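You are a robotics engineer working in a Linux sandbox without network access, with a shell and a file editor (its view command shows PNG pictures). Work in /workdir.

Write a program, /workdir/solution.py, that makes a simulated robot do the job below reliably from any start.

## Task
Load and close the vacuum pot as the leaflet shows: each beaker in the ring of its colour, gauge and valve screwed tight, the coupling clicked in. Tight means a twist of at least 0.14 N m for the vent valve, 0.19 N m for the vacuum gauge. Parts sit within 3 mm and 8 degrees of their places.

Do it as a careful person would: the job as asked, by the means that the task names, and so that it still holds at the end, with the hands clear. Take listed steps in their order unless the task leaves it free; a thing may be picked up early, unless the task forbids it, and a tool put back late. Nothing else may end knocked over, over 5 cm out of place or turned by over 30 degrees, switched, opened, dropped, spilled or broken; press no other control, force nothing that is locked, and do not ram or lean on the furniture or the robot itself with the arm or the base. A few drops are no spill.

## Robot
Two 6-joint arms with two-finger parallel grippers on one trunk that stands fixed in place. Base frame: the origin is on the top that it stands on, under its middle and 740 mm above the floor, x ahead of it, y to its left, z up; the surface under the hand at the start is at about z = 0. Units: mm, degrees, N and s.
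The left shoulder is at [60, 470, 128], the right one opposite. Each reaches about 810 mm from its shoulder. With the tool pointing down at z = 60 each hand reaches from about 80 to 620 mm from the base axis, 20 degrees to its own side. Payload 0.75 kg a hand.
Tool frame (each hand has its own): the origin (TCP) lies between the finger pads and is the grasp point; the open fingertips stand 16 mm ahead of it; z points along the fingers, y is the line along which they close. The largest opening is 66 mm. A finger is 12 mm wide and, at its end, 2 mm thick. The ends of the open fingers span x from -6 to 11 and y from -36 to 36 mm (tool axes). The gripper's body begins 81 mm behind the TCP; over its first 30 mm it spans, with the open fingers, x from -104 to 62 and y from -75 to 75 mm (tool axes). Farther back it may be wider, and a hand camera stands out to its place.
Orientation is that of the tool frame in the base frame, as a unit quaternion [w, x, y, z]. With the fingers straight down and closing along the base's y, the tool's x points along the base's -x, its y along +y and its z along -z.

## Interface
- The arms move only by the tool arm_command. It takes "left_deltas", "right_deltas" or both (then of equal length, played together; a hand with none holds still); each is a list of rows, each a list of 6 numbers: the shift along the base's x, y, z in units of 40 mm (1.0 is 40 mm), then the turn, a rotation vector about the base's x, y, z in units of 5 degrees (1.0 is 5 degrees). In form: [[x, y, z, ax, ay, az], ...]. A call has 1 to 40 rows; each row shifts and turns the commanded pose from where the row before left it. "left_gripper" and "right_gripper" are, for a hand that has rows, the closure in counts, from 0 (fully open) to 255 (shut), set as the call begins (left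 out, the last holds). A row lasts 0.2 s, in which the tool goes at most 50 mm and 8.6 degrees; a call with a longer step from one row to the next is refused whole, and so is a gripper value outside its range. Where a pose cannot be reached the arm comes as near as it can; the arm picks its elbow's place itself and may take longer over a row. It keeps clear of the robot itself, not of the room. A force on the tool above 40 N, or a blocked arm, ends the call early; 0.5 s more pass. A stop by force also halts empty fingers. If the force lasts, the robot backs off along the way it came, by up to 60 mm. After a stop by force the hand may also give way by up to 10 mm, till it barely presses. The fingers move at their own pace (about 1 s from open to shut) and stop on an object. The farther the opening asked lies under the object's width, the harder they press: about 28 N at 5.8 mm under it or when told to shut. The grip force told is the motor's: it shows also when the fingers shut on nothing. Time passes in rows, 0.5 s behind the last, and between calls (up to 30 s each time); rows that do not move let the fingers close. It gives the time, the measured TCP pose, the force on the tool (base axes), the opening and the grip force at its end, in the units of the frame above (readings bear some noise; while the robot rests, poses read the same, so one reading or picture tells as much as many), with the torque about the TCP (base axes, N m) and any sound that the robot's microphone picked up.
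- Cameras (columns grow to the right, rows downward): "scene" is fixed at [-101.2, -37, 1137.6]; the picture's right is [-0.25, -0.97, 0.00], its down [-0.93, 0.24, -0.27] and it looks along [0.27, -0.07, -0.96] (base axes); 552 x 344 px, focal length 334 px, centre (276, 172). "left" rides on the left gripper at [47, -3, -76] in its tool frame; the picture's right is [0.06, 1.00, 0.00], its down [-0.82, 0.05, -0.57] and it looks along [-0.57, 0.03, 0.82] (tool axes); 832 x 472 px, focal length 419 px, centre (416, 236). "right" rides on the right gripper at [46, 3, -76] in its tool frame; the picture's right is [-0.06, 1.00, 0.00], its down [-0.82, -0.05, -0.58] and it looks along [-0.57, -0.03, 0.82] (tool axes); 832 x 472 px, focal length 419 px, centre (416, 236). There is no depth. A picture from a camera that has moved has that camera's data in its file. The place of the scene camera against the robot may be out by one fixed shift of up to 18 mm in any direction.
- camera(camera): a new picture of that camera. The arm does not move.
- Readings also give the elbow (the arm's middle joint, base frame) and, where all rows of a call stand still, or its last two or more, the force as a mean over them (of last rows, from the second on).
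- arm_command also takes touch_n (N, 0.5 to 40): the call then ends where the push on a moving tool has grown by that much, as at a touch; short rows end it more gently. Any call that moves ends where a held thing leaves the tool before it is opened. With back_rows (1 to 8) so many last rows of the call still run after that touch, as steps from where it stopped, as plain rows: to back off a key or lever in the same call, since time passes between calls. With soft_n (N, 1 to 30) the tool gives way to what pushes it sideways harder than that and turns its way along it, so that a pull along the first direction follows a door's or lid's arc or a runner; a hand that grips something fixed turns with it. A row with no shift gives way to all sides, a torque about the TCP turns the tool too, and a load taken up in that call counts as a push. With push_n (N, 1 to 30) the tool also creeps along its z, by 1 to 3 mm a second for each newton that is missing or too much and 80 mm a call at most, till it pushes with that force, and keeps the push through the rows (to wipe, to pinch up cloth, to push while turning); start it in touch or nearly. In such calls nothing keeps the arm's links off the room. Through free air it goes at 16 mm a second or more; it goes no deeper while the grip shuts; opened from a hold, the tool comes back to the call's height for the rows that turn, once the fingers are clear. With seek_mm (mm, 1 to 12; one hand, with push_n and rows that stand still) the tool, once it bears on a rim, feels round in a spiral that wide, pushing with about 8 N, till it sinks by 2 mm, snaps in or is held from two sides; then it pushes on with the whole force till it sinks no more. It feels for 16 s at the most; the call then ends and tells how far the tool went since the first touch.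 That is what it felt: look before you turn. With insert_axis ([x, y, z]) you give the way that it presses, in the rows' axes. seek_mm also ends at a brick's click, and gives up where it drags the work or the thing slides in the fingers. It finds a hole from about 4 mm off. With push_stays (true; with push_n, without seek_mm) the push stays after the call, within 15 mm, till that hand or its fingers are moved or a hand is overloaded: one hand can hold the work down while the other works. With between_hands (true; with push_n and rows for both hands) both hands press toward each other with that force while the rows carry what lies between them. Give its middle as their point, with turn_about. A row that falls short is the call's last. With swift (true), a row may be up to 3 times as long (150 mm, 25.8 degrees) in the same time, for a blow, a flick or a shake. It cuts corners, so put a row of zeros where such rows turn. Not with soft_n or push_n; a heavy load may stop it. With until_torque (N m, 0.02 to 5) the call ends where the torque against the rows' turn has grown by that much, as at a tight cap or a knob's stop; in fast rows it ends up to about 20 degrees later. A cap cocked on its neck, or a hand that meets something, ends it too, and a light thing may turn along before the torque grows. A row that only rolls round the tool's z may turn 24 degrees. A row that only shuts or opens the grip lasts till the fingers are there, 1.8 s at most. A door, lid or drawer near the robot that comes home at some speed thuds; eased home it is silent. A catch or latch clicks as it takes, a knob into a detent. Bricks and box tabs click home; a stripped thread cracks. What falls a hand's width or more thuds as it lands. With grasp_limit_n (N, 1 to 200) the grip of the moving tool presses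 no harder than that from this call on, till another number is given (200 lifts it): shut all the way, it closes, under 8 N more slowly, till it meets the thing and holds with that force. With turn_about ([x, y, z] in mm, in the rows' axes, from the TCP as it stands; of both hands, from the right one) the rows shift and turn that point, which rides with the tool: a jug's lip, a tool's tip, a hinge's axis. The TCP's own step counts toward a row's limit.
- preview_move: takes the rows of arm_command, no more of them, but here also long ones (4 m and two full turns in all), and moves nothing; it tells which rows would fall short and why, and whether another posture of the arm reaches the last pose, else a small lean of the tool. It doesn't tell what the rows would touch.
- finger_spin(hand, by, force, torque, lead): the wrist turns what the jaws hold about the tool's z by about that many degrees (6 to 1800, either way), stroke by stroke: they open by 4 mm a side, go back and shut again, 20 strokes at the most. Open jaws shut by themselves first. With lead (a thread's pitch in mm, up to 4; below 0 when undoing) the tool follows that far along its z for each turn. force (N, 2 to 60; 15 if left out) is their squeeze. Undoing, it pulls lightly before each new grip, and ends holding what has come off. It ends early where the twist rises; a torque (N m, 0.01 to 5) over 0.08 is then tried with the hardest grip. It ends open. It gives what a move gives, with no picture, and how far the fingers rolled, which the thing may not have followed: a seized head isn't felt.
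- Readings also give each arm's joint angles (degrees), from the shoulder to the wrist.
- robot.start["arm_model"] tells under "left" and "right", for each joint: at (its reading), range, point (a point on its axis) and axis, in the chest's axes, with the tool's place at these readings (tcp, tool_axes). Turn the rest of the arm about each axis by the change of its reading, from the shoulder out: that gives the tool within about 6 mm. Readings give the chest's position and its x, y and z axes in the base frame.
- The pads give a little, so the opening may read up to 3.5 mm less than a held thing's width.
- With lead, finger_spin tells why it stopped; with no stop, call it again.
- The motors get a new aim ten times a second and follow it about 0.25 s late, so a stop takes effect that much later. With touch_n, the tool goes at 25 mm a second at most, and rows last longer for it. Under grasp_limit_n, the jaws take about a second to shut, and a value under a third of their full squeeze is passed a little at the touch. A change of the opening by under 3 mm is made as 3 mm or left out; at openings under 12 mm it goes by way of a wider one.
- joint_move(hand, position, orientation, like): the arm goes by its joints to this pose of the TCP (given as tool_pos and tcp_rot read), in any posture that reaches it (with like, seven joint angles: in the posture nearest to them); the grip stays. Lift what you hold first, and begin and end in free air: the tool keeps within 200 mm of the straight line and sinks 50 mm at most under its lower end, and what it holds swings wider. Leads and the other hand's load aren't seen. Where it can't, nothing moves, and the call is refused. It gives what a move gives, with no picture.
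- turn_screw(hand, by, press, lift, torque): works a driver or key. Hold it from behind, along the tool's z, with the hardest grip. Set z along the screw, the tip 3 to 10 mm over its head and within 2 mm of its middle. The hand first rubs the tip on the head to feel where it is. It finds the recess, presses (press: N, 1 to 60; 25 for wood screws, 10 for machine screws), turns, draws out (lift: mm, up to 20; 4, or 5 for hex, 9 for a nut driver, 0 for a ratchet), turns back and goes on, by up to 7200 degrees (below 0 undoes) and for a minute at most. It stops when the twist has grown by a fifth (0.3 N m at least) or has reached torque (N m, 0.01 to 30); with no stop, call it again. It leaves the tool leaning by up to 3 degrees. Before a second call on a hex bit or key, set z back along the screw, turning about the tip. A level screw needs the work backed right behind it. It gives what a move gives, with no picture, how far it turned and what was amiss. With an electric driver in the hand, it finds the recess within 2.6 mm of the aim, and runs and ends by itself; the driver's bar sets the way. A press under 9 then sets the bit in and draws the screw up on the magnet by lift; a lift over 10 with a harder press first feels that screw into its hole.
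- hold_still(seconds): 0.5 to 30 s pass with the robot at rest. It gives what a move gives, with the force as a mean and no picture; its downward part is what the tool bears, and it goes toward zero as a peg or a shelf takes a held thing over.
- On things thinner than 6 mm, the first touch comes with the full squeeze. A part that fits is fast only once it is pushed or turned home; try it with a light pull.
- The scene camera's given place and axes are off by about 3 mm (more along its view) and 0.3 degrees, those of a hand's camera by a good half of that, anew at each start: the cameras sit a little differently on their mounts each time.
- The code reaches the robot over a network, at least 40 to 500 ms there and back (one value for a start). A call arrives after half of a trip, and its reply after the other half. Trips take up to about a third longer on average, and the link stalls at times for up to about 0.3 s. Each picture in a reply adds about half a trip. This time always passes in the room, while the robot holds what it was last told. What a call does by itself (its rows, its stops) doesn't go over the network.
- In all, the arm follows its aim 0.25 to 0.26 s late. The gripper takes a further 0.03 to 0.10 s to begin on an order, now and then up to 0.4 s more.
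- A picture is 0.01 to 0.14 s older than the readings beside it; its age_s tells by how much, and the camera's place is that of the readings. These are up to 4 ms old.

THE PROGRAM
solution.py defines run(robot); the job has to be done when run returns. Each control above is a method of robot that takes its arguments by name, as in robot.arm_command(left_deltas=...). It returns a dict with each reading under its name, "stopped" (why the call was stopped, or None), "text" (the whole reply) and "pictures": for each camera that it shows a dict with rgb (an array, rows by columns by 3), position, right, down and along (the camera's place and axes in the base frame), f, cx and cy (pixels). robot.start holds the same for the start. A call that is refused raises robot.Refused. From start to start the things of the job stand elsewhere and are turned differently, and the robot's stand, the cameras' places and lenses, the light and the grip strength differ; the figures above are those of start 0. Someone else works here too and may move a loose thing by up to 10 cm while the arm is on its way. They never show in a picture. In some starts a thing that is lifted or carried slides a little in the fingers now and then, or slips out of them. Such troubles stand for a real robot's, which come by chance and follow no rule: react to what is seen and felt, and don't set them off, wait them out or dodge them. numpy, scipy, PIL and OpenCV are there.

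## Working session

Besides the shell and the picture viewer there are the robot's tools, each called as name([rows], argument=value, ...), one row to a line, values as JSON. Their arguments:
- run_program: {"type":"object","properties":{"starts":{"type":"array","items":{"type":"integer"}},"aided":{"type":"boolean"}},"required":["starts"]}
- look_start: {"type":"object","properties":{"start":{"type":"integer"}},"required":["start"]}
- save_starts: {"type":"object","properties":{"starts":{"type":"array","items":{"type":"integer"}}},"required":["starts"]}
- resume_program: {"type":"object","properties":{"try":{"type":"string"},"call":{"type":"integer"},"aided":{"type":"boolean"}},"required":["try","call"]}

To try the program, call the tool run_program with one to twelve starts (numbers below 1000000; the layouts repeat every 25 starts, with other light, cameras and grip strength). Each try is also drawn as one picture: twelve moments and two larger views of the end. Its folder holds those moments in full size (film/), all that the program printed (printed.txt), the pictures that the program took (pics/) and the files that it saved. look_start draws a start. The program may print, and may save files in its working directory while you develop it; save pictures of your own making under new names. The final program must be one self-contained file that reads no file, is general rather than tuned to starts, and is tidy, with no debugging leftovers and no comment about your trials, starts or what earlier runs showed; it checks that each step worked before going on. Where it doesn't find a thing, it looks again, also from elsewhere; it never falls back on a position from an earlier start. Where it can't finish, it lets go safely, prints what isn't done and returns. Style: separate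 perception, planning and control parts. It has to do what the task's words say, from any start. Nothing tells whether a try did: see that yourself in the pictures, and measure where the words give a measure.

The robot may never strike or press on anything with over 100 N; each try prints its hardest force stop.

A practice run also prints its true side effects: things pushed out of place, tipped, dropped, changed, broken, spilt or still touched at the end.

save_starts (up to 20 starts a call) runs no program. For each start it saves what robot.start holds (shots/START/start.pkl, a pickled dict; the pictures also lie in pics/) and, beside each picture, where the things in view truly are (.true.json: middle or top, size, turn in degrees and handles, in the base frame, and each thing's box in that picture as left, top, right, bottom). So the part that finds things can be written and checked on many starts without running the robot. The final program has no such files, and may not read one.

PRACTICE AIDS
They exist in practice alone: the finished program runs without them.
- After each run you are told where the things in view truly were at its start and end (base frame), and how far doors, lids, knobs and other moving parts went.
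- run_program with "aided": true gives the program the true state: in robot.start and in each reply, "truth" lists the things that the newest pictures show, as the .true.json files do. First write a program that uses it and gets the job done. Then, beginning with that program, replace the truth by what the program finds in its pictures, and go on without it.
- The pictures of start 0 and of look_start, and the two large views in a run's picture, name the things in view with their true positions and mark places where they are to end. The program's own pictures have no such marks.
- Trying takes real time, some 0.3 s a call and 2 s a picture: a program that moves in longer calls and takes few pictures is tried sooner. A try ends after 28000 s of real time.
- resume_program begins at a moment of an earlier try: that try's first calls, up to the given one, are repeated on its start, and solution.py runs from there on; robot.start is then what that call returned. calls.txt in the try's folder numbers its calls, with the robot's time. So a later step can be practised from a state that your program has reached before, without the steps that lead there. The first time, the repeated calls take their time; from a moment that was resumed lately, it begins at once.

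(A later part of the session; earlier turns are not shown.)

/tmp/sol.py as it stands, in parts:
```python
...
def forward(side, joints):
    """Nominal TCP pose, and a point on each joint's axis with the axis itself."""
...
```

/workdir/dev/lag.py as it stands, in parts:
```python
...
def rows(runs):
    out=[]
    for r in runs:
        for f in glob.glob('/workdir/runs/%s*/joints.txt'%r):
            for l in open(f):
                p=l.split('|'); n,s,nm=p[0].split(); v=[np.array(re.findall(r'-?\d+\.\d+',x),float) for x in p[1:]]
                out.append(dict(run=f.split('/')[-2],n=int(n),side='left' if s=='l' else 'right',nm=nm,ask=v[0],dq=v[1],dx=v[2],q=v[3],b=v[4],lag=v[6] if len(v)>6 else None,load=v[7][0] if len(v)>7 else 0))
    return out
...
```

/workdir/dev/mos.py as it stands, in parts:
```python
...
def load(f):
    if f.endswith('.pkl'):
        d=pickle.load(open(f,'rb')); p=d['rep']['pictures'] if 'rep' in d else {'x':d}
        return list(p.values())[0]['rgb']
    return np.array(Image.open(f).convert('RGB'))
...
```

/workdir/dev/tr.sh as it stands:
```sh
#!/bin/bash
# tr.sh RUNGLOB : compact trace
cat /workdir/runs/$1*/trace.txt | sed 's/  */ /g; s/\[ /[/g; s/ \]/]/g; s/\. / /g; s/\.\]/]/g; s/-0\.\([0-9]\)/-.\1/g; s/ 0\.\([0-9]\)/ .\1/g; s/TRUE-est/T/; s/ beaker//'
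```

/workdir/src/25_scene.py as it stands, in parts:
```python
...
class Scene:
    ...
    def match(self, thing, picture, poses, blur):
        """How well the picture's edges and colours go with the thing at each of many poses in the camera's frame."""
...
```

View /workdir/start0/pics/000_scene.png

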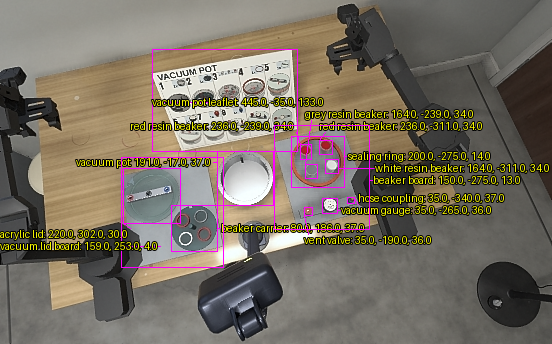

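```bash
cd /workdir; dev/tr.sh 038 | awk '$1>=899' | cut -c1-170 | head -120
```

```text
899 1131 obs vent valve r #899 sup .84 n91 s5 [208.4 32.3 102.4] tilt .8 T [-9.5 -3.1 -.4] y0 t0 z102
899 1131 obs lid r #899 sup .81 n231 s4 [211.6 -28.1 68.1] tilt .1 T [-9.6 -2.9 -.1] y0 t0 z68
899 1131 obs pot r #899 sup .49 n205 s5 [212 -29.3 .4] tilt .1 T [-10 -2.8 -.4] y-0 t0 z0
899 1131 PLACED vent valve .3 .0
899 1131 CHECKPOINT 899 fit hose coupling
899 1131 PICK hose coupling real 164 
900 1134 grip [66] r [208.9 34.2 175.3] h-3 f[2 6 1] tw0.02 w65.9
901 1135 move r [209 34.4 196] h-3 f[-6 -21 -8] tw-.02 w65.9 e [0.1 .3 1]
902 1139 move r [43.7 -331.3 194.9] h87 f[0 8 3] tw-.06 w65.9 e [-.4 1.7 -.1]
903 1141 move r [43.6 -331.7 145.2] h87 f[-0 1 5] tw-.04 w65.9 e [-.5 1.2 1.7]
905 1142 obs hose coupling r #905 sup .83 n108 s0 [44.6 -336.9 11] tilt .0 T [-9.6 -3.1 -0] y0 t0 z11
907 1143 move r [44.3 -331.4 88.1] h86 f[-0 1 6] tw0.01 w65.9 e [0.1 1.6 -.4]
909 1144 obs hose coupling r #909 sup .87 n107 s-2 [44.5 -337 11] tilt .0 T [-9.5 -3 -0] y0 t0 z11
910 1147 grip [32] r [45.1 -329.9 87.3] h87 f[-0 0 1] tw0.01 w31.9
911 1148 settle r [44.5 -332.5 88.4] h87 f[1 6 -5] tw0.04 w31.9 e [0.4 .6 -.2 -.2 .2 .4]
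912 1150 move r [43.2 -331.2 43.4] h87 f[2 1 6] tw0.09 w31.9 e [-.9 1.9 -.1]
914 1150 obs hose coupling r #914 sup .80 n102 s7 [44.7 -337.2 11.1] tilt .0 T [-9.7 -2.8 -.1] y0 t0 z11
917 1154 settle r [43.8 -333.3 43.4] h87 f[1 0 -2] tw-.05 w31.9 e [-.5 -.1 -.1 -.6 .2 .2]
918 1156 grip [0 200] r [43.7 -333.3 43.5] h87 f[1 -3 2] tw0.02 w16.5
919 1158 move r [44.1 -333.4 72.4] h87 f[-1 -0 -10] tw0.02 w16.5 e [0.4 -.1 -1.1]
919 1158 CHECKPOINT 919 insert hose coupling
919 1158 INSERT hose coupling real 181 
919 1158 LINE_UP hose coupling real 181 (14.0, 77.95981758422636, 5.0, array([0., 0., 0]))
920 1160 move r [43.8 -332.6 197] h87 f[2 2 -8] tw-.01 w16.5 e [-.2 .9 -1.8]
921 1164 move r [214.8 -84.1 199] h78 f[-6 -15 -6] tw0.02 w16.2 e [0.6 .2 .1]
923 1165 obs hose coupling H r #923 sup .70 n61 s4 [214.6 -86.3 166.4] tilt .5 T [-9.6 -3.4 -.9] y0 t1 z166
923 1165 obs lid r #923 sup .57 n219 s16 [212.8 -28 68.1] tilt .1 T [-10.8 -3 -.1] y1 t0 z68
923 1165 obs pot r #923 sup .70 n210 s2 [212.2 -29 .4] tilt .1 T [-10.1 -3 -.4] y0 t0 z0
924 1169 move r [215.8 -84.2 152.1] h78 f[1 4 6] tw-.01 w16.2 e [0.3 .3 2.4]
926 1170 obs hose coupling H r #926 sup .74 n61 s0 [215.6 -86.5 119.1] tilt 1.3 T [-9.4 -3 -.1] y0 t2 z119
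926 1170 obs lid r #926 sup .81 n150 s13 [211.8 -27.9 68.1] tilt .1 T [-9.8 -3.2 -.1] y0 t0 z68
926 1170 obs pot r #926 sup .71 n180 s1 [211.9 -29.1 .4] tilt .1 T [-9.8 -2.9 -.4] y-0 t0 z0
928 1173 settle r [214.9 -84.2 149.9] h78 f[-2 -7 -1] tw0.03 w16.2 e [-.2 .3 .3 .1 0 .1]
930 1174 obs hose coupling H r #930 sup .75 n61 s-0 [215.1 -86.2 116.9] tilt 1.1 T [-9.9 -2.3 .1] y0 t2 z117
930 1174 obs lid r #930 sup .78 n166 s7 [211.8 -27.9 68.1] tilt .1 T [-9.7 -3.1 -.1] y0 t0 z68
930 1174 obs pot r #930 sup .75 n177 s1 [211.8 -29.1 .4] tilt .1 T [-9.8 -2.9 -.4] y-0 t0 z0
935 1180 settle r [214.8 -84.5 149.6] h78 f[3 7 1] tw0.03 w16.2 e [-.3 -0 .1 .1 0 .2]
937 1181 obs hose coupling H r #937 sup .78 n63 s0 [214.7 -87.3 117.3] tilt .8 T [-9.5 -3.3 -.8] y0 t1 z117
937 1181 obs lid r #937 sup .72 n163 s6 [211.7 -27.7 68] tilt .1 T [-9.7 -3.3 -0] y0 t0 z68
937 1181 obs pot r #937 sup .77 n173 s1 [211.9 -29.1 .4] tilt .1 T [-9.9 -3 -.4] y-0 t0 z0
945 1190 sink [10.6 3] r [215.5 -82.6 144.5] h78 f[-3 -9 4] tw0.01 w16.2
948 1193 back_off [5] r [216 -81.2 150.7] h78 f[5 12 0] tw-.02 w16.2
948 1193 LINE_UP hose coupling real 225 (14.0, 77.95981758422636, 5.0, array([-.4, -.9, 0]))
949 1194 move r [215 -83.7 150.8] h78 f[2 5 3] tw0.04 w16.2 e [0.6 1.4 1.4]
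951 1195 obs hose coupling H r #951 sup .77 n62 s0 [214.9 -86.8 118.3] tilt 1.2 T [-9.7 -2.7 -.8] y0 t2 z118
951 1195 obs lid r #951 sup .73 n183 s5 [211.5 -27.8 68] tilt .1 T [-9.5 -3.2 -0] y0 t0 z68
951 1195 obs pot r #951 sup .74 n178 s1 [211.7 -29.2 .4] tilt .1 T [-9.7 -2.8 -.4] y-0 t0 z0
966 1210 settle r [214.7 -85.1 149.6] h78 f[-1 1 0] tw-.01 w16.2 e [0.3 .1 .2 -.1 -.1 .3]
968 1211 obs hose coupling H r #968 sup .72 n60 s1 [214.7 -88.2 117.2] tilt .7 T [-9.5 -2.5 -.2] y0 t1 z117
968 1211 obs lid r #968 sup .78 n164 s5 [211.7 -27.8 68] tilt .1 T [-9.7 -3.2 -0] y0 t0 z68
968 1211 obs pot r #968 sup .74 n171 s1 [211.9 -29.1 .4] tilt .1 T [-9.8 -2.9 -.4] y-0 t0 z0
976 1220 sink [10.6 3] r [215.3 -83.4 144.3] h78 f[-2 -6 6] tw0.02 w16.2
980 1224 back_off [5.1] r [215.1 -82.4 150.7] h78 f[2 8 -3] tw-.01 w16.2
980 1224 LINE_UP hose coupling real 264 (14.0, 77.95981758422636, 5.0, array([-.4, -1.4, 0]))
981 1225 move r [215.5 -85.3 149.8] h78 f[6 16 1] tw-.02 w16.2 e [0.9 .3 .5]
983 1226 obs hose coupling H r #983 sup .79 n63 s2 [215.9 -86.7 117] tilt 1.6 T [-9.5 -2.7 -.5] y0 t2 z116
983 1226 obs lid r #983 sup .78 n185 s4 [211.5 -27.8 68] tilt .0 T [-9.5 -3.2 0] y0 t0 z68
983 1226 obs pot r #983 sup .74 n178 s1 [211.7 -29.2 .4] tilt .1 T [-9.6 -2.8 -.4] y-0 t0 z0
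985 1229 settle r [214.2 -85.9 149.7] h78 f[-1 -4 -3] tw0.03 w16.2 e [-.3 -.1 .6 .1 -.1 -0]
987 1230 obs hose coupling H r #987 sup .79 n61 s-0 [214 -89 117.6] tilt .8 T [-8.9 -2.7 -1.1] y0 t1 z117
987 1230 obs lid r #987 sup .73 n140 s4 [211.8 -27.9 68] tilt .0 T [-9.8 -3.1 0] y1 t0 z68
987 1230 obs pot r #987 sup .78 n166 s1 [211.8 -29 .4] tilt .1 T [-9.8 -3 -.4] y0 t0 z0
997 1240 sink [11.1 3] r [214.9 -84.5 140.6] h78 f[1 -0 6] tw-.02 w16.5
999 1241 obs hose coupling H r #999 sup .77 n64 s-0 [214.6 -88.4 108.5] tilt .2 T [-9.6 -2.7 -.5] y0 t0 z108
999 1241 CHECKPOINT 999 click_in hose coupling
999 1241 CLICK_IN hose coupling real 294 
1000 1243 push_down [2] r [214.9 -84.4 140.6] h78 f[-0 1 2] tw0.00 w16.2
1001 1244 push_down [2] r [215 -84.3 140.5] h78 f[3 8 8] tw0.02 w16.5
1002 1245 push_down [2] r [214.8 -84.1 139.6] h78 f[4 7 11] tw0.02 w16.5
1003 1246 push_down [2] r [214.9 -84.3 137.9] h78 f[2 6 8] tw-.01 w16.5
1004 1247 push_down [2] r [214.9 -84.5 136.6] h78 f[3 8 10] tw0.00 w16.5
1005 1248 push_down [2] r [214.8 -84.5 135.5] h78 f[3 8 14] tw-.03 w16.5
1006 1249 push_down [2] r [214.9 -84.1 135.2] h78 f[2 8 15] tw-.02 w16.5
1007 1250 push_down [2] r [215.1 -83.7 134.9] h78 f[4 9 17] tw-.01 w16.5
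1008 1251 push_down [2] r [215.2 -83.4 134.8] h78 f[2 6 17] tw0.00 w16.5
1009 1252 push_down [2] r [215.2 -83.5 134.5] h78 f[3 8 20] tw0.00 w16.5
1010 1252 push_down [2] r [215.3 -83.4 134.4] h78 f[2 7 22] tw0.01 w16.5
1011 1253 push_down [2] r [215.3 -83.3 134.3] h78 f[2 6 22] tw-.06 w16.5
1012 1254 push_down [2] r [215.6 -83 133] h78 f[3 6 23] tw-.01 w16.7
1013 1255 push_down [2] r [215.7 -82.9 131.9] h78 f[2 7 24] tw-.04 w16.5
1014 1256 push_down [2] r [215.5 -82.7 130.7] h78 f[1 5 23] tw-.04 w16.5
1015 1257 push_down [2] r [215.5 -82.5 129.5] h78 f[3 6 25] tw-.02 w16.5
1016 1258 push_down [2] r [215.7 -82.4 128.7] h78 f[3 6 27] tw-.02 w16.5
1017 1259 push_down [2] r [215.6 -82.4 128.4] h78 f[3 7 30] tw-.05 w16.5
1017 1259 SETBACK the hose coupling does not click in
1017 1259 RECOVER hose coupling real 323 
1021 1262 back_off [12] r [215 -82 133.2] h78 f[2 5 -8] tw-.01 w16.5
1021 1262 CHECKPOINT 1021 insert hose coupling
1021 1262 INSERT hose coupling real 330 
1021 1262 LINE_UP hose coupling real 330 (14.0, 78.04032650393835, 5.0, array([0., 0., 0]))
1022 1264 move r [214.2 -83 149.3] h78 f[-5 -15 -4] tw0.02 w16.5 e [-.4 1.5 .2]
1024 1265 obs hose coupling H r #1024 NONE [214.2 -85.2 117.2] tilt 1.2 T [-9 -4.3 4.8] y0 t5 z122
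1024 1265 obs hose coupling H r #1024 NONE [214.2 -85.2 117.2] tilt 1.2 T [-9 -4.3 4.8] y0 t5 z122
1024 1265 SETBACK the hose coupling is not where it was
1024 1265 RECOVER hose coupling real 336 
1027 1269 back_off [12] r [213.9 -81.8 160.1] h78 f[2 6 -4] tw0.06 w16.5
1027 1269 CHECKPOINT 1027 insert hose coupling
1027 1269 INSERT hose coupling real 343 
1027 1269 LINE_UP hose coupling real 343 (14.0, 78.04032650393835, 5.0, array([0., 0., 0]))
1028 1270 move r [214.8 -83.8 150.2] h78 f[0 2 3] tw0.01 w16.5 e [0.1 .6 1.1]
1030 1271 obs hose coupling H r #1030 NONE [214.1 -86.7 117.7] tilt 1.2 T [-9.9 -3.7 4.8] y0 t5 z123
1030 1271 obs hose coupling H r #1030 NONE [214.1 -86.7 117.7] tilt 1.2 T [-9.9 -3.7 4.8] y0 t5 z123
1030 1271 SETBACK the hose coupling is not where it was
1030 1271 RECOVER hose coupling real 349 
1033 1275 back_off [12] r [213.5 -83.4 161.4] h78 f[2 7 -3] tw-.01 w16.5
1033 1275 CHECKPOINT 1033 insert hose coupling
1033 1275 INSERT hose coupling real 355 
1033 1275 LINE_UP hose coupling real 355 (14.0, 78.04032650393835, 5.0, array([0., 0., 0]))
1034 1276 move r [214.1 -83.8 149] h78 f[-4 -11 -2] tw-.01 w16.5 e [-.5 .7 -.1]
1036 1277 obs hose coupling H r #1036 NONE [213.4 -86.5 116.8] tilt 1.0 T [-9.2 -3.2 4.7] y0 t5 z122
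1036 1277 obs hose coupling H r #1036 NONE [213.4 -86.5 116.8] tilt 1.0 T [-9.2 -3.2 4.7] y0 t5 z122
1036 1277 SETBACK the hose coupling is not where it was
1036 1277 RECOVER hose coupling real 361 
1039 1281 back_off [12] r [213 -83 161.3] h78 f[1 6 -4] tw0.00 w16.5
1039 1281 CHECKPOINT 1039 insert hose coupling
1039 1281 INSERT hose coupling real 368 
1039 1281 LINE_UP hose coupling real 368 (14.0, 78.04032650393835, 5.0, array([0., 0., 0]))
1040 1282 move r [214.7 -83.5 150.4] h78 f[-1 -3 1] tw-.03 w16.5 e [0.1 .9 1.3]
1042 1283 obs hose coupling H r #1042 NONE [214.7 -86.7 117.5] tilt 1.1 T [-9.5 -3.8 4.5] y0 t5 z122
1042 1283 obs hose coupling H r #1042 NONE [214.7 -86.7 117.5] tilt 1.1 T [-9.5 -3.8 4.5] y0 t5 z122
```

```bash
cd /workdir; awk '$1>=985 && $1<=1020' runs/038*/joints.txt | cut -c1-190
```

```text
985 r nudge  | ask -0.04  0.05 -0.13  0.27  0.82 -0.05 | dq  0.00  0.05 -0.06  0.11  0.40  0.03 | dx -0.76 -0.89  0.24 | q 69.95 20.60 78.38 -2.40 95.88 -5.49 | b -0.01 -0.22 | t 1228.90
986 r relax  | ask  0.00 -0.00  0.00  0.00  0.00  0.00 | dq -0.00 -0.01  0.01 -0.00  0.01 -0.00 | dx  0.00 -0.08  0.09 | q 69.94 20.59 78.39 -2.40 95.90 -5.49 | b -0.01 -0.22 | t 1229.80
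988 r sink   | ask  0.01  0.92  0.01  0.04  0.04  0.04 | dq -0.00 -0.02  0.02  0.16 -0.25  0.04 | dx -0.23  0.89 -0.17 | q 69.94 20.57 78.40 -2.28 95.59 -5.50 | b -0.01 -0.22 | t 1232.40
989 r sink   | ask  0.01  1.12 -0.01 -0.12  0.29  0.00 | dq -0.01  0.05  0.02 -0.00 -0.03 -0.00 | dx  0.09  0.00 -0.45 | q 69.93 20.62 78.41 -2.28 95.56 -5.50 | b -0.01 -0.22 | t 1233.30
990 r sink   | ask  0.02  1.26 -0.03 -0.11  0.32  0.01 | dq -0.01  0.22  0.03 -0.01 -0.18 -0.07 | dx  0.29  0.47 -1.90 | q 69.91 20.84 78.45 -2.29 95.39 -5.57 | b -0.01 -0.22 | t 1234.20
991 r sink   | ask  0.03  1.22 -0.07 -0.10  0.50  0.08 | dq  0.00  0.22 -0.02  0.01  0.12  0.00 | dx -0.16 -0.19 -1.37 | q 69.92 21.06 78.42 -2.28 95.51 -5.57 | b -0.01 -0.22 | t 1235.10
992 r sink   | ask  0.03  1.18 -0.04 -0.11  0.38  0.07 | dq  0.01  0.02  0.01 -0.00 -0.01  0.07 | dx -0.02  0.01 -0.18 | q 69.92 21.08 78.43 -2.29 95.50 -5.50 | b -0.01 -0.22 | t 1236.10
993 r sink   | ask  0.02  1.34 -0.05 -0.11  0.39  0.00 | dq  0.01  0.40  0.00 -0.01 -0.05 -0.02 | dx  0.03  0.28 -2.94 | q 69.94 21.48 78.44 -2.29 95.45 -5.51 | b -0.01 -0.22 | t 1237.00
994 r sink   | ask  0.01  1.12 -0.06 -0.10  0.44  0.02 | dq -0.02  0.08 -0.00 -0.09  0.03 -0.01 | dx  0.38 -0.19 -0.54 | q 69.92 21.56 78.43 -2.38 95.47 -5.52 | b -0.01 -0.22 | t 1237.80
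995 r sink   | ask  0.03  1.22 -0.06 -0.01  0.41  0.03 | dq  0.01  0.08 -0.02 -0.02  0.01  0.01 | dx  0.02  0.05 -0.52 | q 69.93 21.65 78.42 -2.41 95.48 -5.51 | b -0.01 -0.22 | t 1238.70
996 r sink   | ask  0.02  1.32 -0.04  0.01  0.40  0.02 | dq -0.02  0.25 -0.14  0.01  0.19 -0.05 | dx  0.11 -0.01 -1.04 | q 69.90 21.90 78.28 -2.39 95.67 -5.56 | b -0.01 -0.22 | t 1239.60
997 r sink   | ask  0.04  1.25  0.10 -0.00  0.22  0.07 | dq  0.01  0.01  0.00 -0.00 -0.01  0.07 | dx -0.02  0.01 -0.09 | q 69.91 21.91 78.28 -2.40 95.66 -5.49 | b -0.01 -0.22 | t 1240.50
998 r relax  | ask  0.00  0.00 -0.00  0.00  0.00  0.00 | dq -0.00  0.01 -0.01  0.01 -0.01 -0.07 | dx  0.01  0.07  0.00 | q 69.91 21.91 78.27 -2.39 95.66 -5.56 | b -0.01 -0.22 | t 1241.40
1000 r push_d | ask  0.01  0.10  0.24  0.09 -0.30  0.08 | dq  0.00  0.05 -0.07  0.09  0.05 -0.00 | dx -0.28  0.25 -0.02 | q 69.91 21.91 78.27 -2.39 95.66 -5.56 | b -0.01 -0.22 | t 1243.30
1001 r push_d | ask  0.00  0.12  0.59 -0.00 -0.70  0.10 | dq  0.03 -0.00  0.02 -0.06 -0.06  0.08 | dx  0.02  0.12 -0.12 | q 69.94 21.91 78.30 -2.45 95.59 -5.48 | b -0.01 -0.22 | t 1244.20
1002 r push_d | ask -0.03  0.19  0.86  0.06 -0.99  0.04 | dq  0.04 -0.00  0.17 -0.01 -0.24 -0.01 | dx -0.20  0.17 -0.89 | q 69.98 21.90 78.46 -2.46 95.36 -5.49 | b -0.01 -0.22 | t 1245.10
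1003 r push_d | ask -0.07  0.26  0.97  0.07 -1.10  0.06 | dq -0.01 -0.02  0.34 -0.03 -0.42  0.00 | dx  0.13 -0.10 -1.66 | q 69.97 21.88 78.80 -2.49 94.94 -5.49 | b -0.01 -0.22 | t 1246.10
1004 r push_d | ask -0.06  0.35  0.91  0.10 -1.03  0.08 | dq -0.01 -0.00  0.26  0.01 -0.28 -0.00 | dx -0.02 -0.20 -1.35 | q 69.96 21.88 79.06 -2.49 94.66 -5.49 | b -0.01 -0.22 | t 1247.00
1005 r push_d | ask -0.05  0.42  0.93  0.10 -1.10  0.09 | dq  0.02 -0.08  0.31 -0.01 -0.39  0.01 | dx -0.09 -0.01 -1.10 | q 69.98 21.80 79.37 -2.50 94.27 -5.48 | b -0.01 -0.22 | t 1247.90
1006 r push_d | ask -0.07  0.57  0.89  0.11 -1.06  0.09 | dq -0.05 -0.13  0.21  0.10 -0.38 -0.01 | dx  0.14  0.33 -0.31 | q 69.93 21.67 79.58 -2.40 93.89 -5.49 | b -0.01 -0.22 | t 1248.80
1007 r push_d | ask -0.02  0.78  0.95  0.01 -1.03  0.12 | dq -0.01 -0.07  0.12 -0.00 -0.30  0.02 | dx  0.22  0.42 -0.26 | q 69.92 21.60 79.70 -2.40 93.59 -5.47 | b -0.01 -0.22 | t 1249.70
1008 r push_d | ask -0.01  0.93  1.10  0.01 -1.07  0.11 | dq -0.00 -0.05  0.07  0.01 -0.19 -0.00 | dx  0.10  0.30 -0.14 | q 69.92 21.55 79.78 -2.39 93.40 -5.47 | b -0.01 -0.22 | t 1250.60
1009 r push_d | ask -0.01  1.06  1.29  0.00 -1.23  0.13 | dq -0.00 -0.22  0.34 -0.01 -0.41  0.00 | dx -0.01 -0.12 -0.23 | q 69.91 21.34 80.11 -2.40 92.99 -5.47 | b -0.01 -0.22 | t 1251.50
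1010 r push_d | ask -0.01  1.35  1.21  0.01 -1.16  0.14 | dq -0.00 -0.16  0.22  0.01 -0.34 -0.03 | dx  0.06  0.16 -0.12 | q 69.91 21.18 80.34 -2.39 92.65 -5.50 | b -0.01 -0.22 | t 1252.40
1011 r push_d | ask -0.00  1.59  1.25  0.00 -1.16  0.18 | dq -0.00 -0.08  0.12  0.01 -0.19  0.00 | dx  0.01  0.12 -0.08 | q 69.91 21.10 80.46 -2.38 92.46 -5.50 | b -0.01 -0.22 | t 1253.30
1012 r push_d | ask  0.00  1.76  1.38 -0.01 -1.31  0.20 | dq -0.01 -0.08  0.34 -0.03 -0.55  0.03 | dx  0.31  0.24 -1.31 | q 69.90 21.01 80.80 -2.41 91.91 -5.47 | b -0.01 -0.22 | t 1254.20
1013 r push_d | ask  0.01  1.93  1.29  0.02 -1.10  0.18 | dq -0.01 -0.05  0.27  0.01 -0.39 -0.00 | dx  0.09  0.11 -1.14 | q 69.89 20.96 81.07 -2.40 91.52 -5.47 | b -0.01 -0.22 | t 1255.10
1014 r push_d | ask  0.02  2.07  1.27  0.02 -1.05  0.20 | dq  0.02 -0.01  0.23  0.02 -0.34  0.01 | dx -0.19  0.19 -1.20 | q 69.91 20.95 81.30 -2.38 91.18 -5.46 | b -0.01 -0.22 | t 1256.00
1015 r push_d | ask  0.00  2.18  1.28 -0.01 -1.05  0.20 | dq  0.01 -0.00  0.21 -0.01 -0.34  0.08 | dx  0.00  0.25 -1.15 | q 69.92 20.95 81.51 -2.39 90.84 -5.38 | b -0.01 -0.22 | t 1257.00
1016 r push_d | ask -0.01  2.27  1.32  0.00 -1.05  0.14 | dq -0.03 -0.02  0.18  0.02 -0.28 -0.01 | dx  0.17  0.09 -0.84 | q 69.89 20.93 81.69 -2.37 90.56 -5.39 | b -0.01 -0.22 | t 1257.80
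1017 r push_d | ask  0.02  2.39  1.38 -0.02 -1.11  0.16 | dq  0.02 -0.20  0.32 -0.02 -0.41  0.01 | dx -0.07 -0.05 -0.26 | q 69.91 20.73 82.01 -2.39 90.15 -5.38 | b -0.01 -0.22 | t 1258.70
1018 r relax  | ask  0.00 -0.00  0.00  0.00  0.00  0.00 | dq  0.05 -0.09  0.12 -0.04 -0.18 -0.01 | dx -0.15  0.13 -0.00 | q 69.96 20.64 82.13 -2.43 89.98 -5.39 | b -0.01 -0.22 | t 1259.60
1019 r back_o | ask -0.05 -2.55 -0.12  0.04  0.18  0.01 | dq  0.06 -0.44 -0.03 -0.07  0.03  0.11 | dx -0.14  0.04  3.35 | q 70.01 20.20 82.10 -2.50 90.01 -5.29 | b -0.01 -0.22 | t 1260.50
1020 r back_o | ask -0.10 -2.12 -0.10  0.11  0.14 -0.10 | dq  0.04 -0.13 -0.01  0.03  0.00  0.01 | dx -0.35  0.19  0.99 | q 70.05 20.07 82.09 -2.47 90.01 -5.28 | b -0.01 -0.22 | t 1261.40
```

```bash
cd /workdir; export OMP_NUM_THREADS=1 OPENBLAS_NUM_THREADS=1; ls runs/*/joints.txt; python dev/lag.py 037 038; grep -n "snap\|click" runs/029*/calls.txt runs/028*/calls.txt | head; dev/tr.sh 038 | awk '$1<899' | grep -v " obs " | cut -c1-150 | sed -n 20,90p
```

```text
runs/037_start113/joints.txt
runs/038_start113/joints.txt
3 57 [-3.17  7.23 17.68  0.07  0.02] res 0.12235262787832148 raw 0.20720000000000002 [  4.17   7.58   0.27 999.85   0.  ]
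4 91 [  8.42  49.7  -78.22   0.2    0.23] res 0.2429435730642598 raw 0.444 [  8.18   4.07   1.27 986.32   0.  ]
5 57 [214.35  39.38  -0.     0.17  -0.06] res 0.24562880617096858 raw 0.25160000000000016 [  0.15   1.13   0.   999.85   0.  ]
799 1010 INSERT vent valve real 43 
799 1010 LINE_UP vent valve real 43 (10.0, 182.45731814185893, 5.0, array([0., 0., 0]))
800 1012 move r [208.8 31.7 155.4] h-177 f[-6 -20 -7] tw0.04 w24.8 e [-.3 .4 1.4]
812 1023 settle r [209.3 31.6 153.2] h-177 f[2 4 5] tw0.02 w24.8 e [-.2 .1 -.7 -.1 -.1 .1]
822 1033 sink [7.9 3] r [209.3 32 144.4] h-177 f[-5 -21 -5] tw0.01 w24.8
824 1034 CHECKPOINT 824 screw_in vent valve
824 1034 SCREW_IN vent valve real 66 
825 1036 grip [0 11] r [209.4 32 144.6] h-177 f[-2 -2 -3] tw0.02 w25.4
826 1037 move r [209.4 32.4 144.2] h-177 f[3 10 7] tw0.00 w25.4 e [0 .4 2.6]
827 1041 roll [266.2 1.1] r [208.2 32.6 142.5] h-83 f[3 14 8] tw0.06 w25.4
830 1044 grip [36] r [208.5 32.7 142.7] h-83 f[-0 -0 -1] tw0.00 w36.2
831 1048 roll [-319.8] r [208.7 32.2 142.9] h-124 f[3 5 1] tw0.00 w36.2
835 1052 settle r [208.7 32.4 145] h-124 f[-6 -20 -6] tw0.03 w36.2 e [0.2 .3 .2 -.2 -.5 2.5]
836 1053 grip [0 11] r [208.8 32.8 145.1] h-124 f[-0 -3 -1] tw0.02 w24.8
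837 1054 move r [209 33.2 143.9] h-124 f[5 19 11] tw-.03 w24.6 e [0.3 .5 1.8]
838 1058 roll [319.4 1.3] r [208.4 32.5 142.3] h-82 f[4 16 8] tw0.07 w24.6
839 1060 grip [36] r [208.7 32.8 142.4] h-83 f[0 -2 -2] tw-.01 w35.6
840 1063 roll [-319.6] r [208.3 33.7 143.6] h-124 f[2 8 2] tw0.02 w35.6
852 1074 settle r [208.6 32.6 142.9] h-123 f[1 3 1] tw-.01 w35.6 e [-0 .3 -.7 .1 -1 3]
853 1076 grip [0 11] r [208.5 32.9 142.8] h-124 f[5 18 8] tw0.00 w25.4
854 1076 move r [208.9 33.2 140.8] h-123 f[4 15 7] tw0.01 w25.4 e [0.5 .2 .9]
855 1080 roll [319.7 1.3] r [207.9 32.6 139] h-83 f[-0 -2 -0] tw0.04 w25.1
856 1081 grip [36] r [208.1 33 138.9] h-83 f[3 7 2] tw-.04 w36.2
857 1085 roll [-319.7] r [208 32.9 139.7] h-123 f[1 4 1] tw-.03 w36.2
860 1088 settle r [208.5 32.3 141] h-124 f[-4 -10 -7] tw-.01 w36.2 e [-0 .4 -1.2 .7 -.3 2.6]
861 1089 grip [0 11] r [208.8 32.5 141.5] h-124 f[3 6 2] tw0.04 w25.4
862 1090 move r [209.1 33 139.3] h-124 f[6 17 8] tw-.03 w25.1 e [0.3 .5 .8]
863 1094 roll [319.7 1.3] r [208 33.2 137.5] h-83 f[-0 -1 -0] tw0.02 w24.6
864 1095 grip [36] r [208.8 33.9 137.4] h-83 f[3 10 4] tw-.05 w35.6
865 1098 roll [-319.6] r [208.5 33.6 137.8] h-124 f[4 12 4] tw-.01 w35.6
868 1101 settle r [208.1 32 142.4] h-124 f[-6 -20 -6] tw0.00 w35.6 e [-.2 .1 1.6 .3 -.6 2.8]
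869 1103 grip [0 200] r [208.1 32.1 142.2] h-124 f[2 4 1] tw0.00 w24.8
870 1104 move r [208.1 32.1 142.2] h-124 f[4 15 11] tw-.02 w24.8 e [0 .1 3]
871 1106 roll [155 .6] r [208.3 32.3 141.3] h82 f[1 1 2] tw0.02 w24.8
872 1107 roll [4 0] r [208.3 32.3 141.3] h78 f[2 9 5] tw0.04 w24.8
873 1108 roll [4 0] r [208.3 32.3 141.3] h74 f[3 9 5] tw0.05 w24.8
874 1109 roll [4 0] r [208.3 32.3 141.3] h70 f[3 9 6] tw0.05 w24.8
875 1110 roll [4 0] r [208.3 32.3 141.2] h66 f[2 8 3] tw0.05 w24.8
876 1110 roll [4 0] r [208.3 32.3 141.2] h62 f[2 7 4] tw0.05 w24.8
877 1111 roll [4 0] r [208.3 32.3 141.2] h58 f[2 7 4] tw0.03 w24.8
878 1112 roll [4 0] r [208.3 32.3 141.1] h54 f[1 7 4] tw0.06 w24.8
879 1113 roll [4 0] r [208.4 32.4 141.2] h50 f[-1 -7 0] tw0.07 w24.8
880 1114 roll [4 0] r [208.4 32.3 141.1] h46 f[3 12 8] tw0.04 w24.8
881 1115 roll [4 0] r [208.3 32.3 141.1] h42 f[2 7 4] tw0.09 w24.8
882 1116 roll [4 0] r [208.3 32.3 141] h38 f[4 12 8] tw0.03 w24.8
883 1117 roll [4 0] r [208.3 32.3 141] h34 f[2 7 5] tw0.03 w24.8
884 1118 roll [4 0] r [208.4 32.2 141] h30 f[1 8 5] tw0.07 w24.8
885 1118 roll [4 0] r [208.4 32.2 141] h26 f[2 7 5] tw0.03 w24.8
886 1119 roll [4 0] r [208.3 32.2 140.9] h22 f[2 6 5] tw0.04 w24.8
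887 1120 roll [4 0] r [208.4 32.2 140.9] h18 f[1 7 4] tw0.06 w24.8
888 1121 roll [4 0] r [208.3 32.2 140.9] h14 f[2 7 5] tw0.10 w24.8
889 1122 roll [4 0] r [208.3 32.2 140.8] h10 f[3 9 5] tw0.11 w24.8
890 1123 roll [4 0] r [208.3 32.2 140.8] h6 f[2 9 5] tw0.18 w24.8
891 1124 roll [2 0] r [208.4 32.2 140.8] h4 f[3 8 5] tw0.22 w24.8
892 1125 roll [2 0] r [208.3 32.3 140.8] h3 f[3 7 6] tw0.25 w24.8
893 1126 roll [2 0] r [208.4 32.3 140.8] h0 f[1 3 1] tw0.22 w24.8
894 1127 roll [2 0] r [208.4 32.2 140.8] h-2 f[1 3 2] tw0.28 w24.8
895 1128 roll [2 0] r [208.3 32.1 140.8] h-3 f[1 2 1] tw0.29 w24.8
896 1128 grip [36] r [208.5 32.5 140.7] h-4 f[2 4 1] tw-.04 w35.9
896 1128 INSPECT vent valve real 161 
897 1130 move r [208.3 33 174.5] h-3 f[-7 -19 -8] tw-.02 w35.9 e [-.2 .5 -1.2]
898 1131 grip [66] r [208.7 33.9 175.7] h-3 f[4 15 5] tw0.00 w65.9
```

```bash
cd /workdir; export OMP_NUM_THREADS=1 OPENBLAS_NUM_THREADS=1; grep -c . runs/038*/calls.txt; sed -n 1005,1020p runs/038*/calls.txt | cut -c1-330; ls runs/038*; python - <<'E'
import pickle
log=pickle.load(open('/workdir/runs/029_start12/log.pkl','rb'))
for n,k,r in log[-40:]:
    if 'right_ft_force' in r and n!='camera': print(n,r['right_tool_pos'],r['right_ft_force'],r['right_ft_torque'],r['right_joint angles'],'snap' in r['text'])
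E
```

```text
1093
1005 1247.9 s arm_command
1006 1248.8 s arm_command
1007 1249.7 s arm_command
1008 1250.6 s arm_command
1009 1251.5 s arm_command
1010 1252.4 s arm_command
1011 1253.3 s arm_command
1012 1254.2 s arm_command
1013 1255.1 s arm_command
1014 1256.0 s arm_command
1015 1257.0 s arm_command
1016 1257.8 s arm_command
1017 1258.7 s arm_command
1018 1259.6 s arm_command
1019 1260.5 s arm_command
1020 1261.4 s arm_command
calls.txt
film
film.png
joints.txt
log.pk
pics
printed.txt
solution.py
state_1021.pkl
state_1027.pkl
state_1033.pkl
state_1039.pkl
state_1046.pkl
state_1053.pkl
state_1060.pkl
state_770.pkl
state_790.pkl
state_799.pkl
state_824.pkl
state_899.pkl
state_919.pkl
state_999.pkl
trace.txt
start [179.3, -82.4, 144.6] [6.3, 11.8, 6.2] [-0.5, 0.05, 0.0] [74.3, 21.1, 0.0, 78.5, -2.8, 96.1, -14.5] False
arm_command [178.8, -82.8, 142.4] [5.9, 10.6, 5.1] [-0.43, 0.13, 0.0] [74.3, 21.0, 0.0, 79.0, -2.8, 95.6, -14.5] False
arm_command [178.8, -82.9, 141.8] [3.9, 12.5, 7.1] [-0.46, 0.13, -0.02] [74.3, 21.0, 0.0, 79.2, -2.8, 95.4, -14.5] False
arm_command [178.7, -83.1, 141.5] [5.5, 12.6, 8.2] [-0.42, 0.12, 0.03] [74.3, 20.7, 0.0, 79.7, -2.8, 94.9, -14.5] False
arm_command [178.9, -83.3, 140.8] [5.4, 12.4, 9.6] [-0.47, 0.11, 0.05] [74.3, 20.6, 0.0, 79.8, -2.8, 94.6, -14.5] False
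arm_command [178.5, -83.4, 139.0] [4.8, 9.2, 6.4] [-0.44, 0.04, 0.04] [74.3, 20.5, 0.0, 80.4, -2.8, 94.0, -14.3] False
arm_command [178.5, -83.4, 138.6] [3.3, 5.3, 7.0] [-0.42, 0.12, -0.03] [74.4, 20.4, 0.0, 80.5, -2.8, 93.9, -14.3] False
arm_command [178.5, -83.5, 137.3] [6.5, 12.4, 11.0] [-0.41, 0.11, -0.02] [74.4, 20.4, 0.0, 80.8, -2.9, 93.5, -14.3] False
arm_command [178.4, -83.6, 137.1] [4.0, 11.6, 12.2] [-0.46, 0.08, -0.04] [74.4, 20.3, 0.0, 81.0, -2.9, 93.3, -14.3] False
arm_command [178.4, -83.7, 136.8] [4.4, 11.1, 14.0] [-0.47, 0.12, -0.01] [74.4, 20.1, 0.0, 81.2, -2.9, 93.0, -14.3] False
arm_command [178.3, -83.8, 136.6] [3.2, 9.3, 15.7] [-0.48, 0.13, 0.01] [74.4, 20.0, 0.0, 81.5, -2.9, 92.6, -14.3] False
arm_command [178.2, -83.8, 136.3] [3.7, 8.0, 17.8] [-0.5, 0.18, 0.01] [74.4, 19.8, 0.0, 81.7, -2.9, 92.4, -14.2] False
arm_command [178.5, -83.7, 135.9] [3.3, 7.4, 20.0] [-0.51, 0.14, -0.01] [74.4, 19.7, 0.0, 82.0, -2.9, 92.0, -14.2] False
arm_command [178.4, -83.8, 135.6] [3.1, 6.0, 21.8] [-0.54, 0.13, -0.02] [74.4, 19.5, 0.0, 82.3, -2.9, 91.6, -14.2] False
arm_command [178.3, -83.8, 135.4] [3.1, 7.4, 22.7] [-0.64, 0.07, 0.0] [74.4, 19.5, 0.0, 82.4, -2.9, 91.4, -14.2] False
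arm_command [178.2, -82.6, 134.5] [3.7, 7.3, 22.4] [-0.56, 0.06, 0.04] [74.4, 19.4, 0.0, 82.5, -2.9, 91.0, -14.2] False
arm_command [178.3, -82.8, 131.6] [1.9, 2.8, 16.8] [-0.42, 0.14, 0.04] [74.4, 19.5, 0.0, 82.9, -2.9, 90.5, -14.1] True
arm_command [180.0, -82.6, 131.0] [-0.8, -2.1, -2.5] [0.35, -0.17, 0.0] [74.2, 19.6, 0.0, 83.0, -2.9, 90.2, -14.0] False
arm_command [177.8, -82.5, 202.6] [-3.4, -14.8, -5.6] [0.33, -0.04, -0.02] [74.5, 19.8, 0.0, 69.2, -3.1, 106.3, -15.3] False
```

```bash
cd /workdir; export OMP_NUM_THREADS=1 OPENBLAS_NUM_THREADS=1; cat > /tmp/k.py <<'E'
exec(open('/workdir/dev/lag.py').read().split("if __name__")[0])
R={r['n']:r for r in rows(['038'])}
F={}
for l in open('/workdir/runs/038_start113/trace.txt'):
    m=re.match(r'(\d+) \d+\s+(push_down|move|settle|sink|roll|grip|back_off).* f\[([^\]]*)\]',l)
    if m: F[int(m[1])]=np.array(m[3].split(),float)
D=[]
for n,f in F.items():
    if n in R:
        r=R[n]; t,P,A=forward('right',r['q'])
        tau=[np.cross(P[4]-P[j],f)@A[j]*1e-3 for j in range(3)]
        tau2=[np.cross(t[:3,3]-P[j],f)@A[j]*1e-3 for j in range(3)]
        D.append(np.r_[n,tau,tau2,(r['ask']-r['dq'])[:3]+np.r_[0,r['b']]])
D=np.array(D)
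for j in range(3):
  for o in (1,4):
    X=np.c_[D[:,o+j],np.ones(len(D))]; c=np.linalg.lstsq(X,D[:,7+j],rcond=None)[0]; print(j,o,c,np.std(D[:,7+j]-X@c))
print(D[(D[:,0]>=1000)&(D[:,0]<1018)])
E
python /tmp/k.py
```

```text
0 1 [-0.08 -0.04] 0.11539330994919797
0 4 [-0.06 -0.04] 0.11621891131449037
1 1 [-0.22  0.09] 0.43507549655980604
1 4 [-0.14  0.09] 0.6594044527933919
2 1 [-0.15 -0.19] 0.2814860159879288
2 4 [-0.1  -0.18] 0.3118352663831432
[[1000.      0.16   -0.73   -0.64    0.15   -0.81   -0.71    0.01    0.04    0.09]
 [1001.     -0.03   -1.97   -2.82    0.04   -3.17   -4.02   -0.03    0.11    0.35]
 [1002.     -0.63   -3.48   -3.67   -0.49   -4.41   -4.61   -0.07    0.18    0.47]
 [1003.      0.08   -2.43   -2.71    0.13   -3.21   -3.5    -0.06    0.27    0.41]
 [1004.     -0.04   -2.91   -3.43    0.04   -4.02   -4.54   -0.05    0.34    0.43]
 [1005.     -0.04   -4.76   -4.62    0.04   -5.66   -5.52   -0.07    0.49    0.4 ]
 [1006.      0.4    -5.28   -4.89    0.42   -6.08   -5.69   -0.02    0.69    0.46]
 [1007.     -0.31   -5.87   -5.58   -0.19   -6.89   -6.6    -0.01    0.84    0.61]
 [1008.      0.08   -6.56   -5.37    0.13   -6.92   -5.73   -0.01    0.97    0.81]
 [1009.     -0.03   -7.48   -6.39    0.04   -8.13   -7.05   -0.01    1.27    0.73]
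 [1010.      0.24   -8.63   -6.9     0.28   -8.96   -7.23   -0.01    1.5     0.77]
 [1011.      0.08   -8.81   -6.85    0.13   -8.97   -7.01    0.      1.66    0.91]
 [1012.     -0.34   -9.19   -7.16   -0.25   -9.39   -7.37    0.01    1.83    0.82]
 [1013.      0.24   -9.53   -7.5     0.28   -9.81   -7.78    0.02    1.97    0.8 ]
 [1014.      0.35   -9.5    -7.06    0.36   -9.42   -6.98    0.      2.07    0.82]
 [1015.     -0.35  -10.1    -7.75   -0.25  -10.25   -7.9    -0.01    2.17    0.85]
 [1016.     -0.34  -11.01   -8.34   -0.25  -11.08   -8.41    0.02    2.28    0.92]
 [1017.     -0.19  -12.16   -9.28   -0.11  -12.31   -9.43    0.      2.58    0.84]]
```

```bash
cd /workdir; for r in 034 035 036 037 038; do dev/tr.sh $r | grep " obs " | grep " H " | awk -v r=$r '{n=$4; for(i=5;i<=NF;i++){ if($i=="H"){c=$(i+1); s=$(i+3)=="NONE"?"NONE":$(i+4) "/" $(i+5)}}; k=r" "n" "c; a[k]=a[k]" "s} END{for(k in a) print k, a[k]}' | sort | cut -c1-400; done
```

```text
034 carrier l  .81/n255 .79/n256 .77/n257 .75/n255 .76/n257 .76/n254 .75/n244
034 carrier r  .83/n666 .84/n666 .91/n600 .89/n595 .88/n596 .83/n274
034 grey r  .78/n106 .82/n104 .84/n104 .79/n105 .76/n105
034 red r  .76/n107 .76/n106 .77/n106 .75/n106 .75/n106 .75/n106 .85/n106 .85/n103 .84/n103 .89/n102 .86/n102 .83/n105
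034 white r  .86/n108 .79/n108 .78/n108 .79/n108 .79/n107 .81/n108 .77/n108 .75/n108
035 lid l  .80/n213 .79/n213 .79/n214 .77/n213 .79/n214 .80/n213
035 lid r  .55/n539 .55/n539 .59/n543 .61/n542 .59/n544
035 sealing l  .89/n440 .86/n439 .87/n442 .87/n441 .86/n442
035 sealing r  NONE NONE NONE NONE NONE NONE NONE
035 vacuum r  .89/n117 .91/n117 .94/n118 .94/n117 .90/n118 .93/n117 .91/n117 .96/n117 .95/n117 .96/n117 .92/n118 .95/n117 .94/n117 .93/n118 .93/n118 .92/n118 .96/n118 .92/n118 .95/n118 .94/n118 .93/n118 .96/n118 .96/n118 .94/n119 .97/n118 .95/n119 .94/n119 .95/n118 .95/n116 .94/n120 .97/n120 .90/n123 .92/n123 .94/n124 .95/n123 .93/n123 .94/n124 .93/n122 .94/n123 .93/n122 .93/n124 .93/n122 .93/n123
036 vacuum r  .95/n120 .91/n121 .90/n121 .91/n121 .89/n120 .90/n121 .90/n121 .90/n120 .89/n120 .91/n121 .91/n120 .89/n120 .94/n120 .88/n120 .96/n112 .98/n115
036 vent r  .90/n58 .91/n58 .89/n56 .93/n58 .88/n58 .93/n58 .93/n58 .93/n58 .96/n57 .96/n57 .91/n58 .96/n57 .95/n57 .96/n57 .88/n57 .93/n57 .86/n57 .93/n57 .96/n57 .95/n57 .96/n57 .93/n57 .86/n57 .88/n57 .91/n57 .95/n57 .88/n57 .96/n56 .95/n56 .98/n56 .98/n56
037 vent r  .86/n58 .95/n58 .91/n58 .93/n58 .93/n57 .84/n57
038 hose r  .70/n61 .74/n61 .75/n61 .78/n63 .77/n62 .72/n60 .79/n63 .79/n61 .77/n64 NONE NONE NONE NONE NONE NONE NONE NONE NONE NONE NONE NONE NONE NONE
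038 vent r  .88/n57 .89/n57 .93/n56 .76/n58 .93/n56 .96/n56 .95/n57 .86/n57
```

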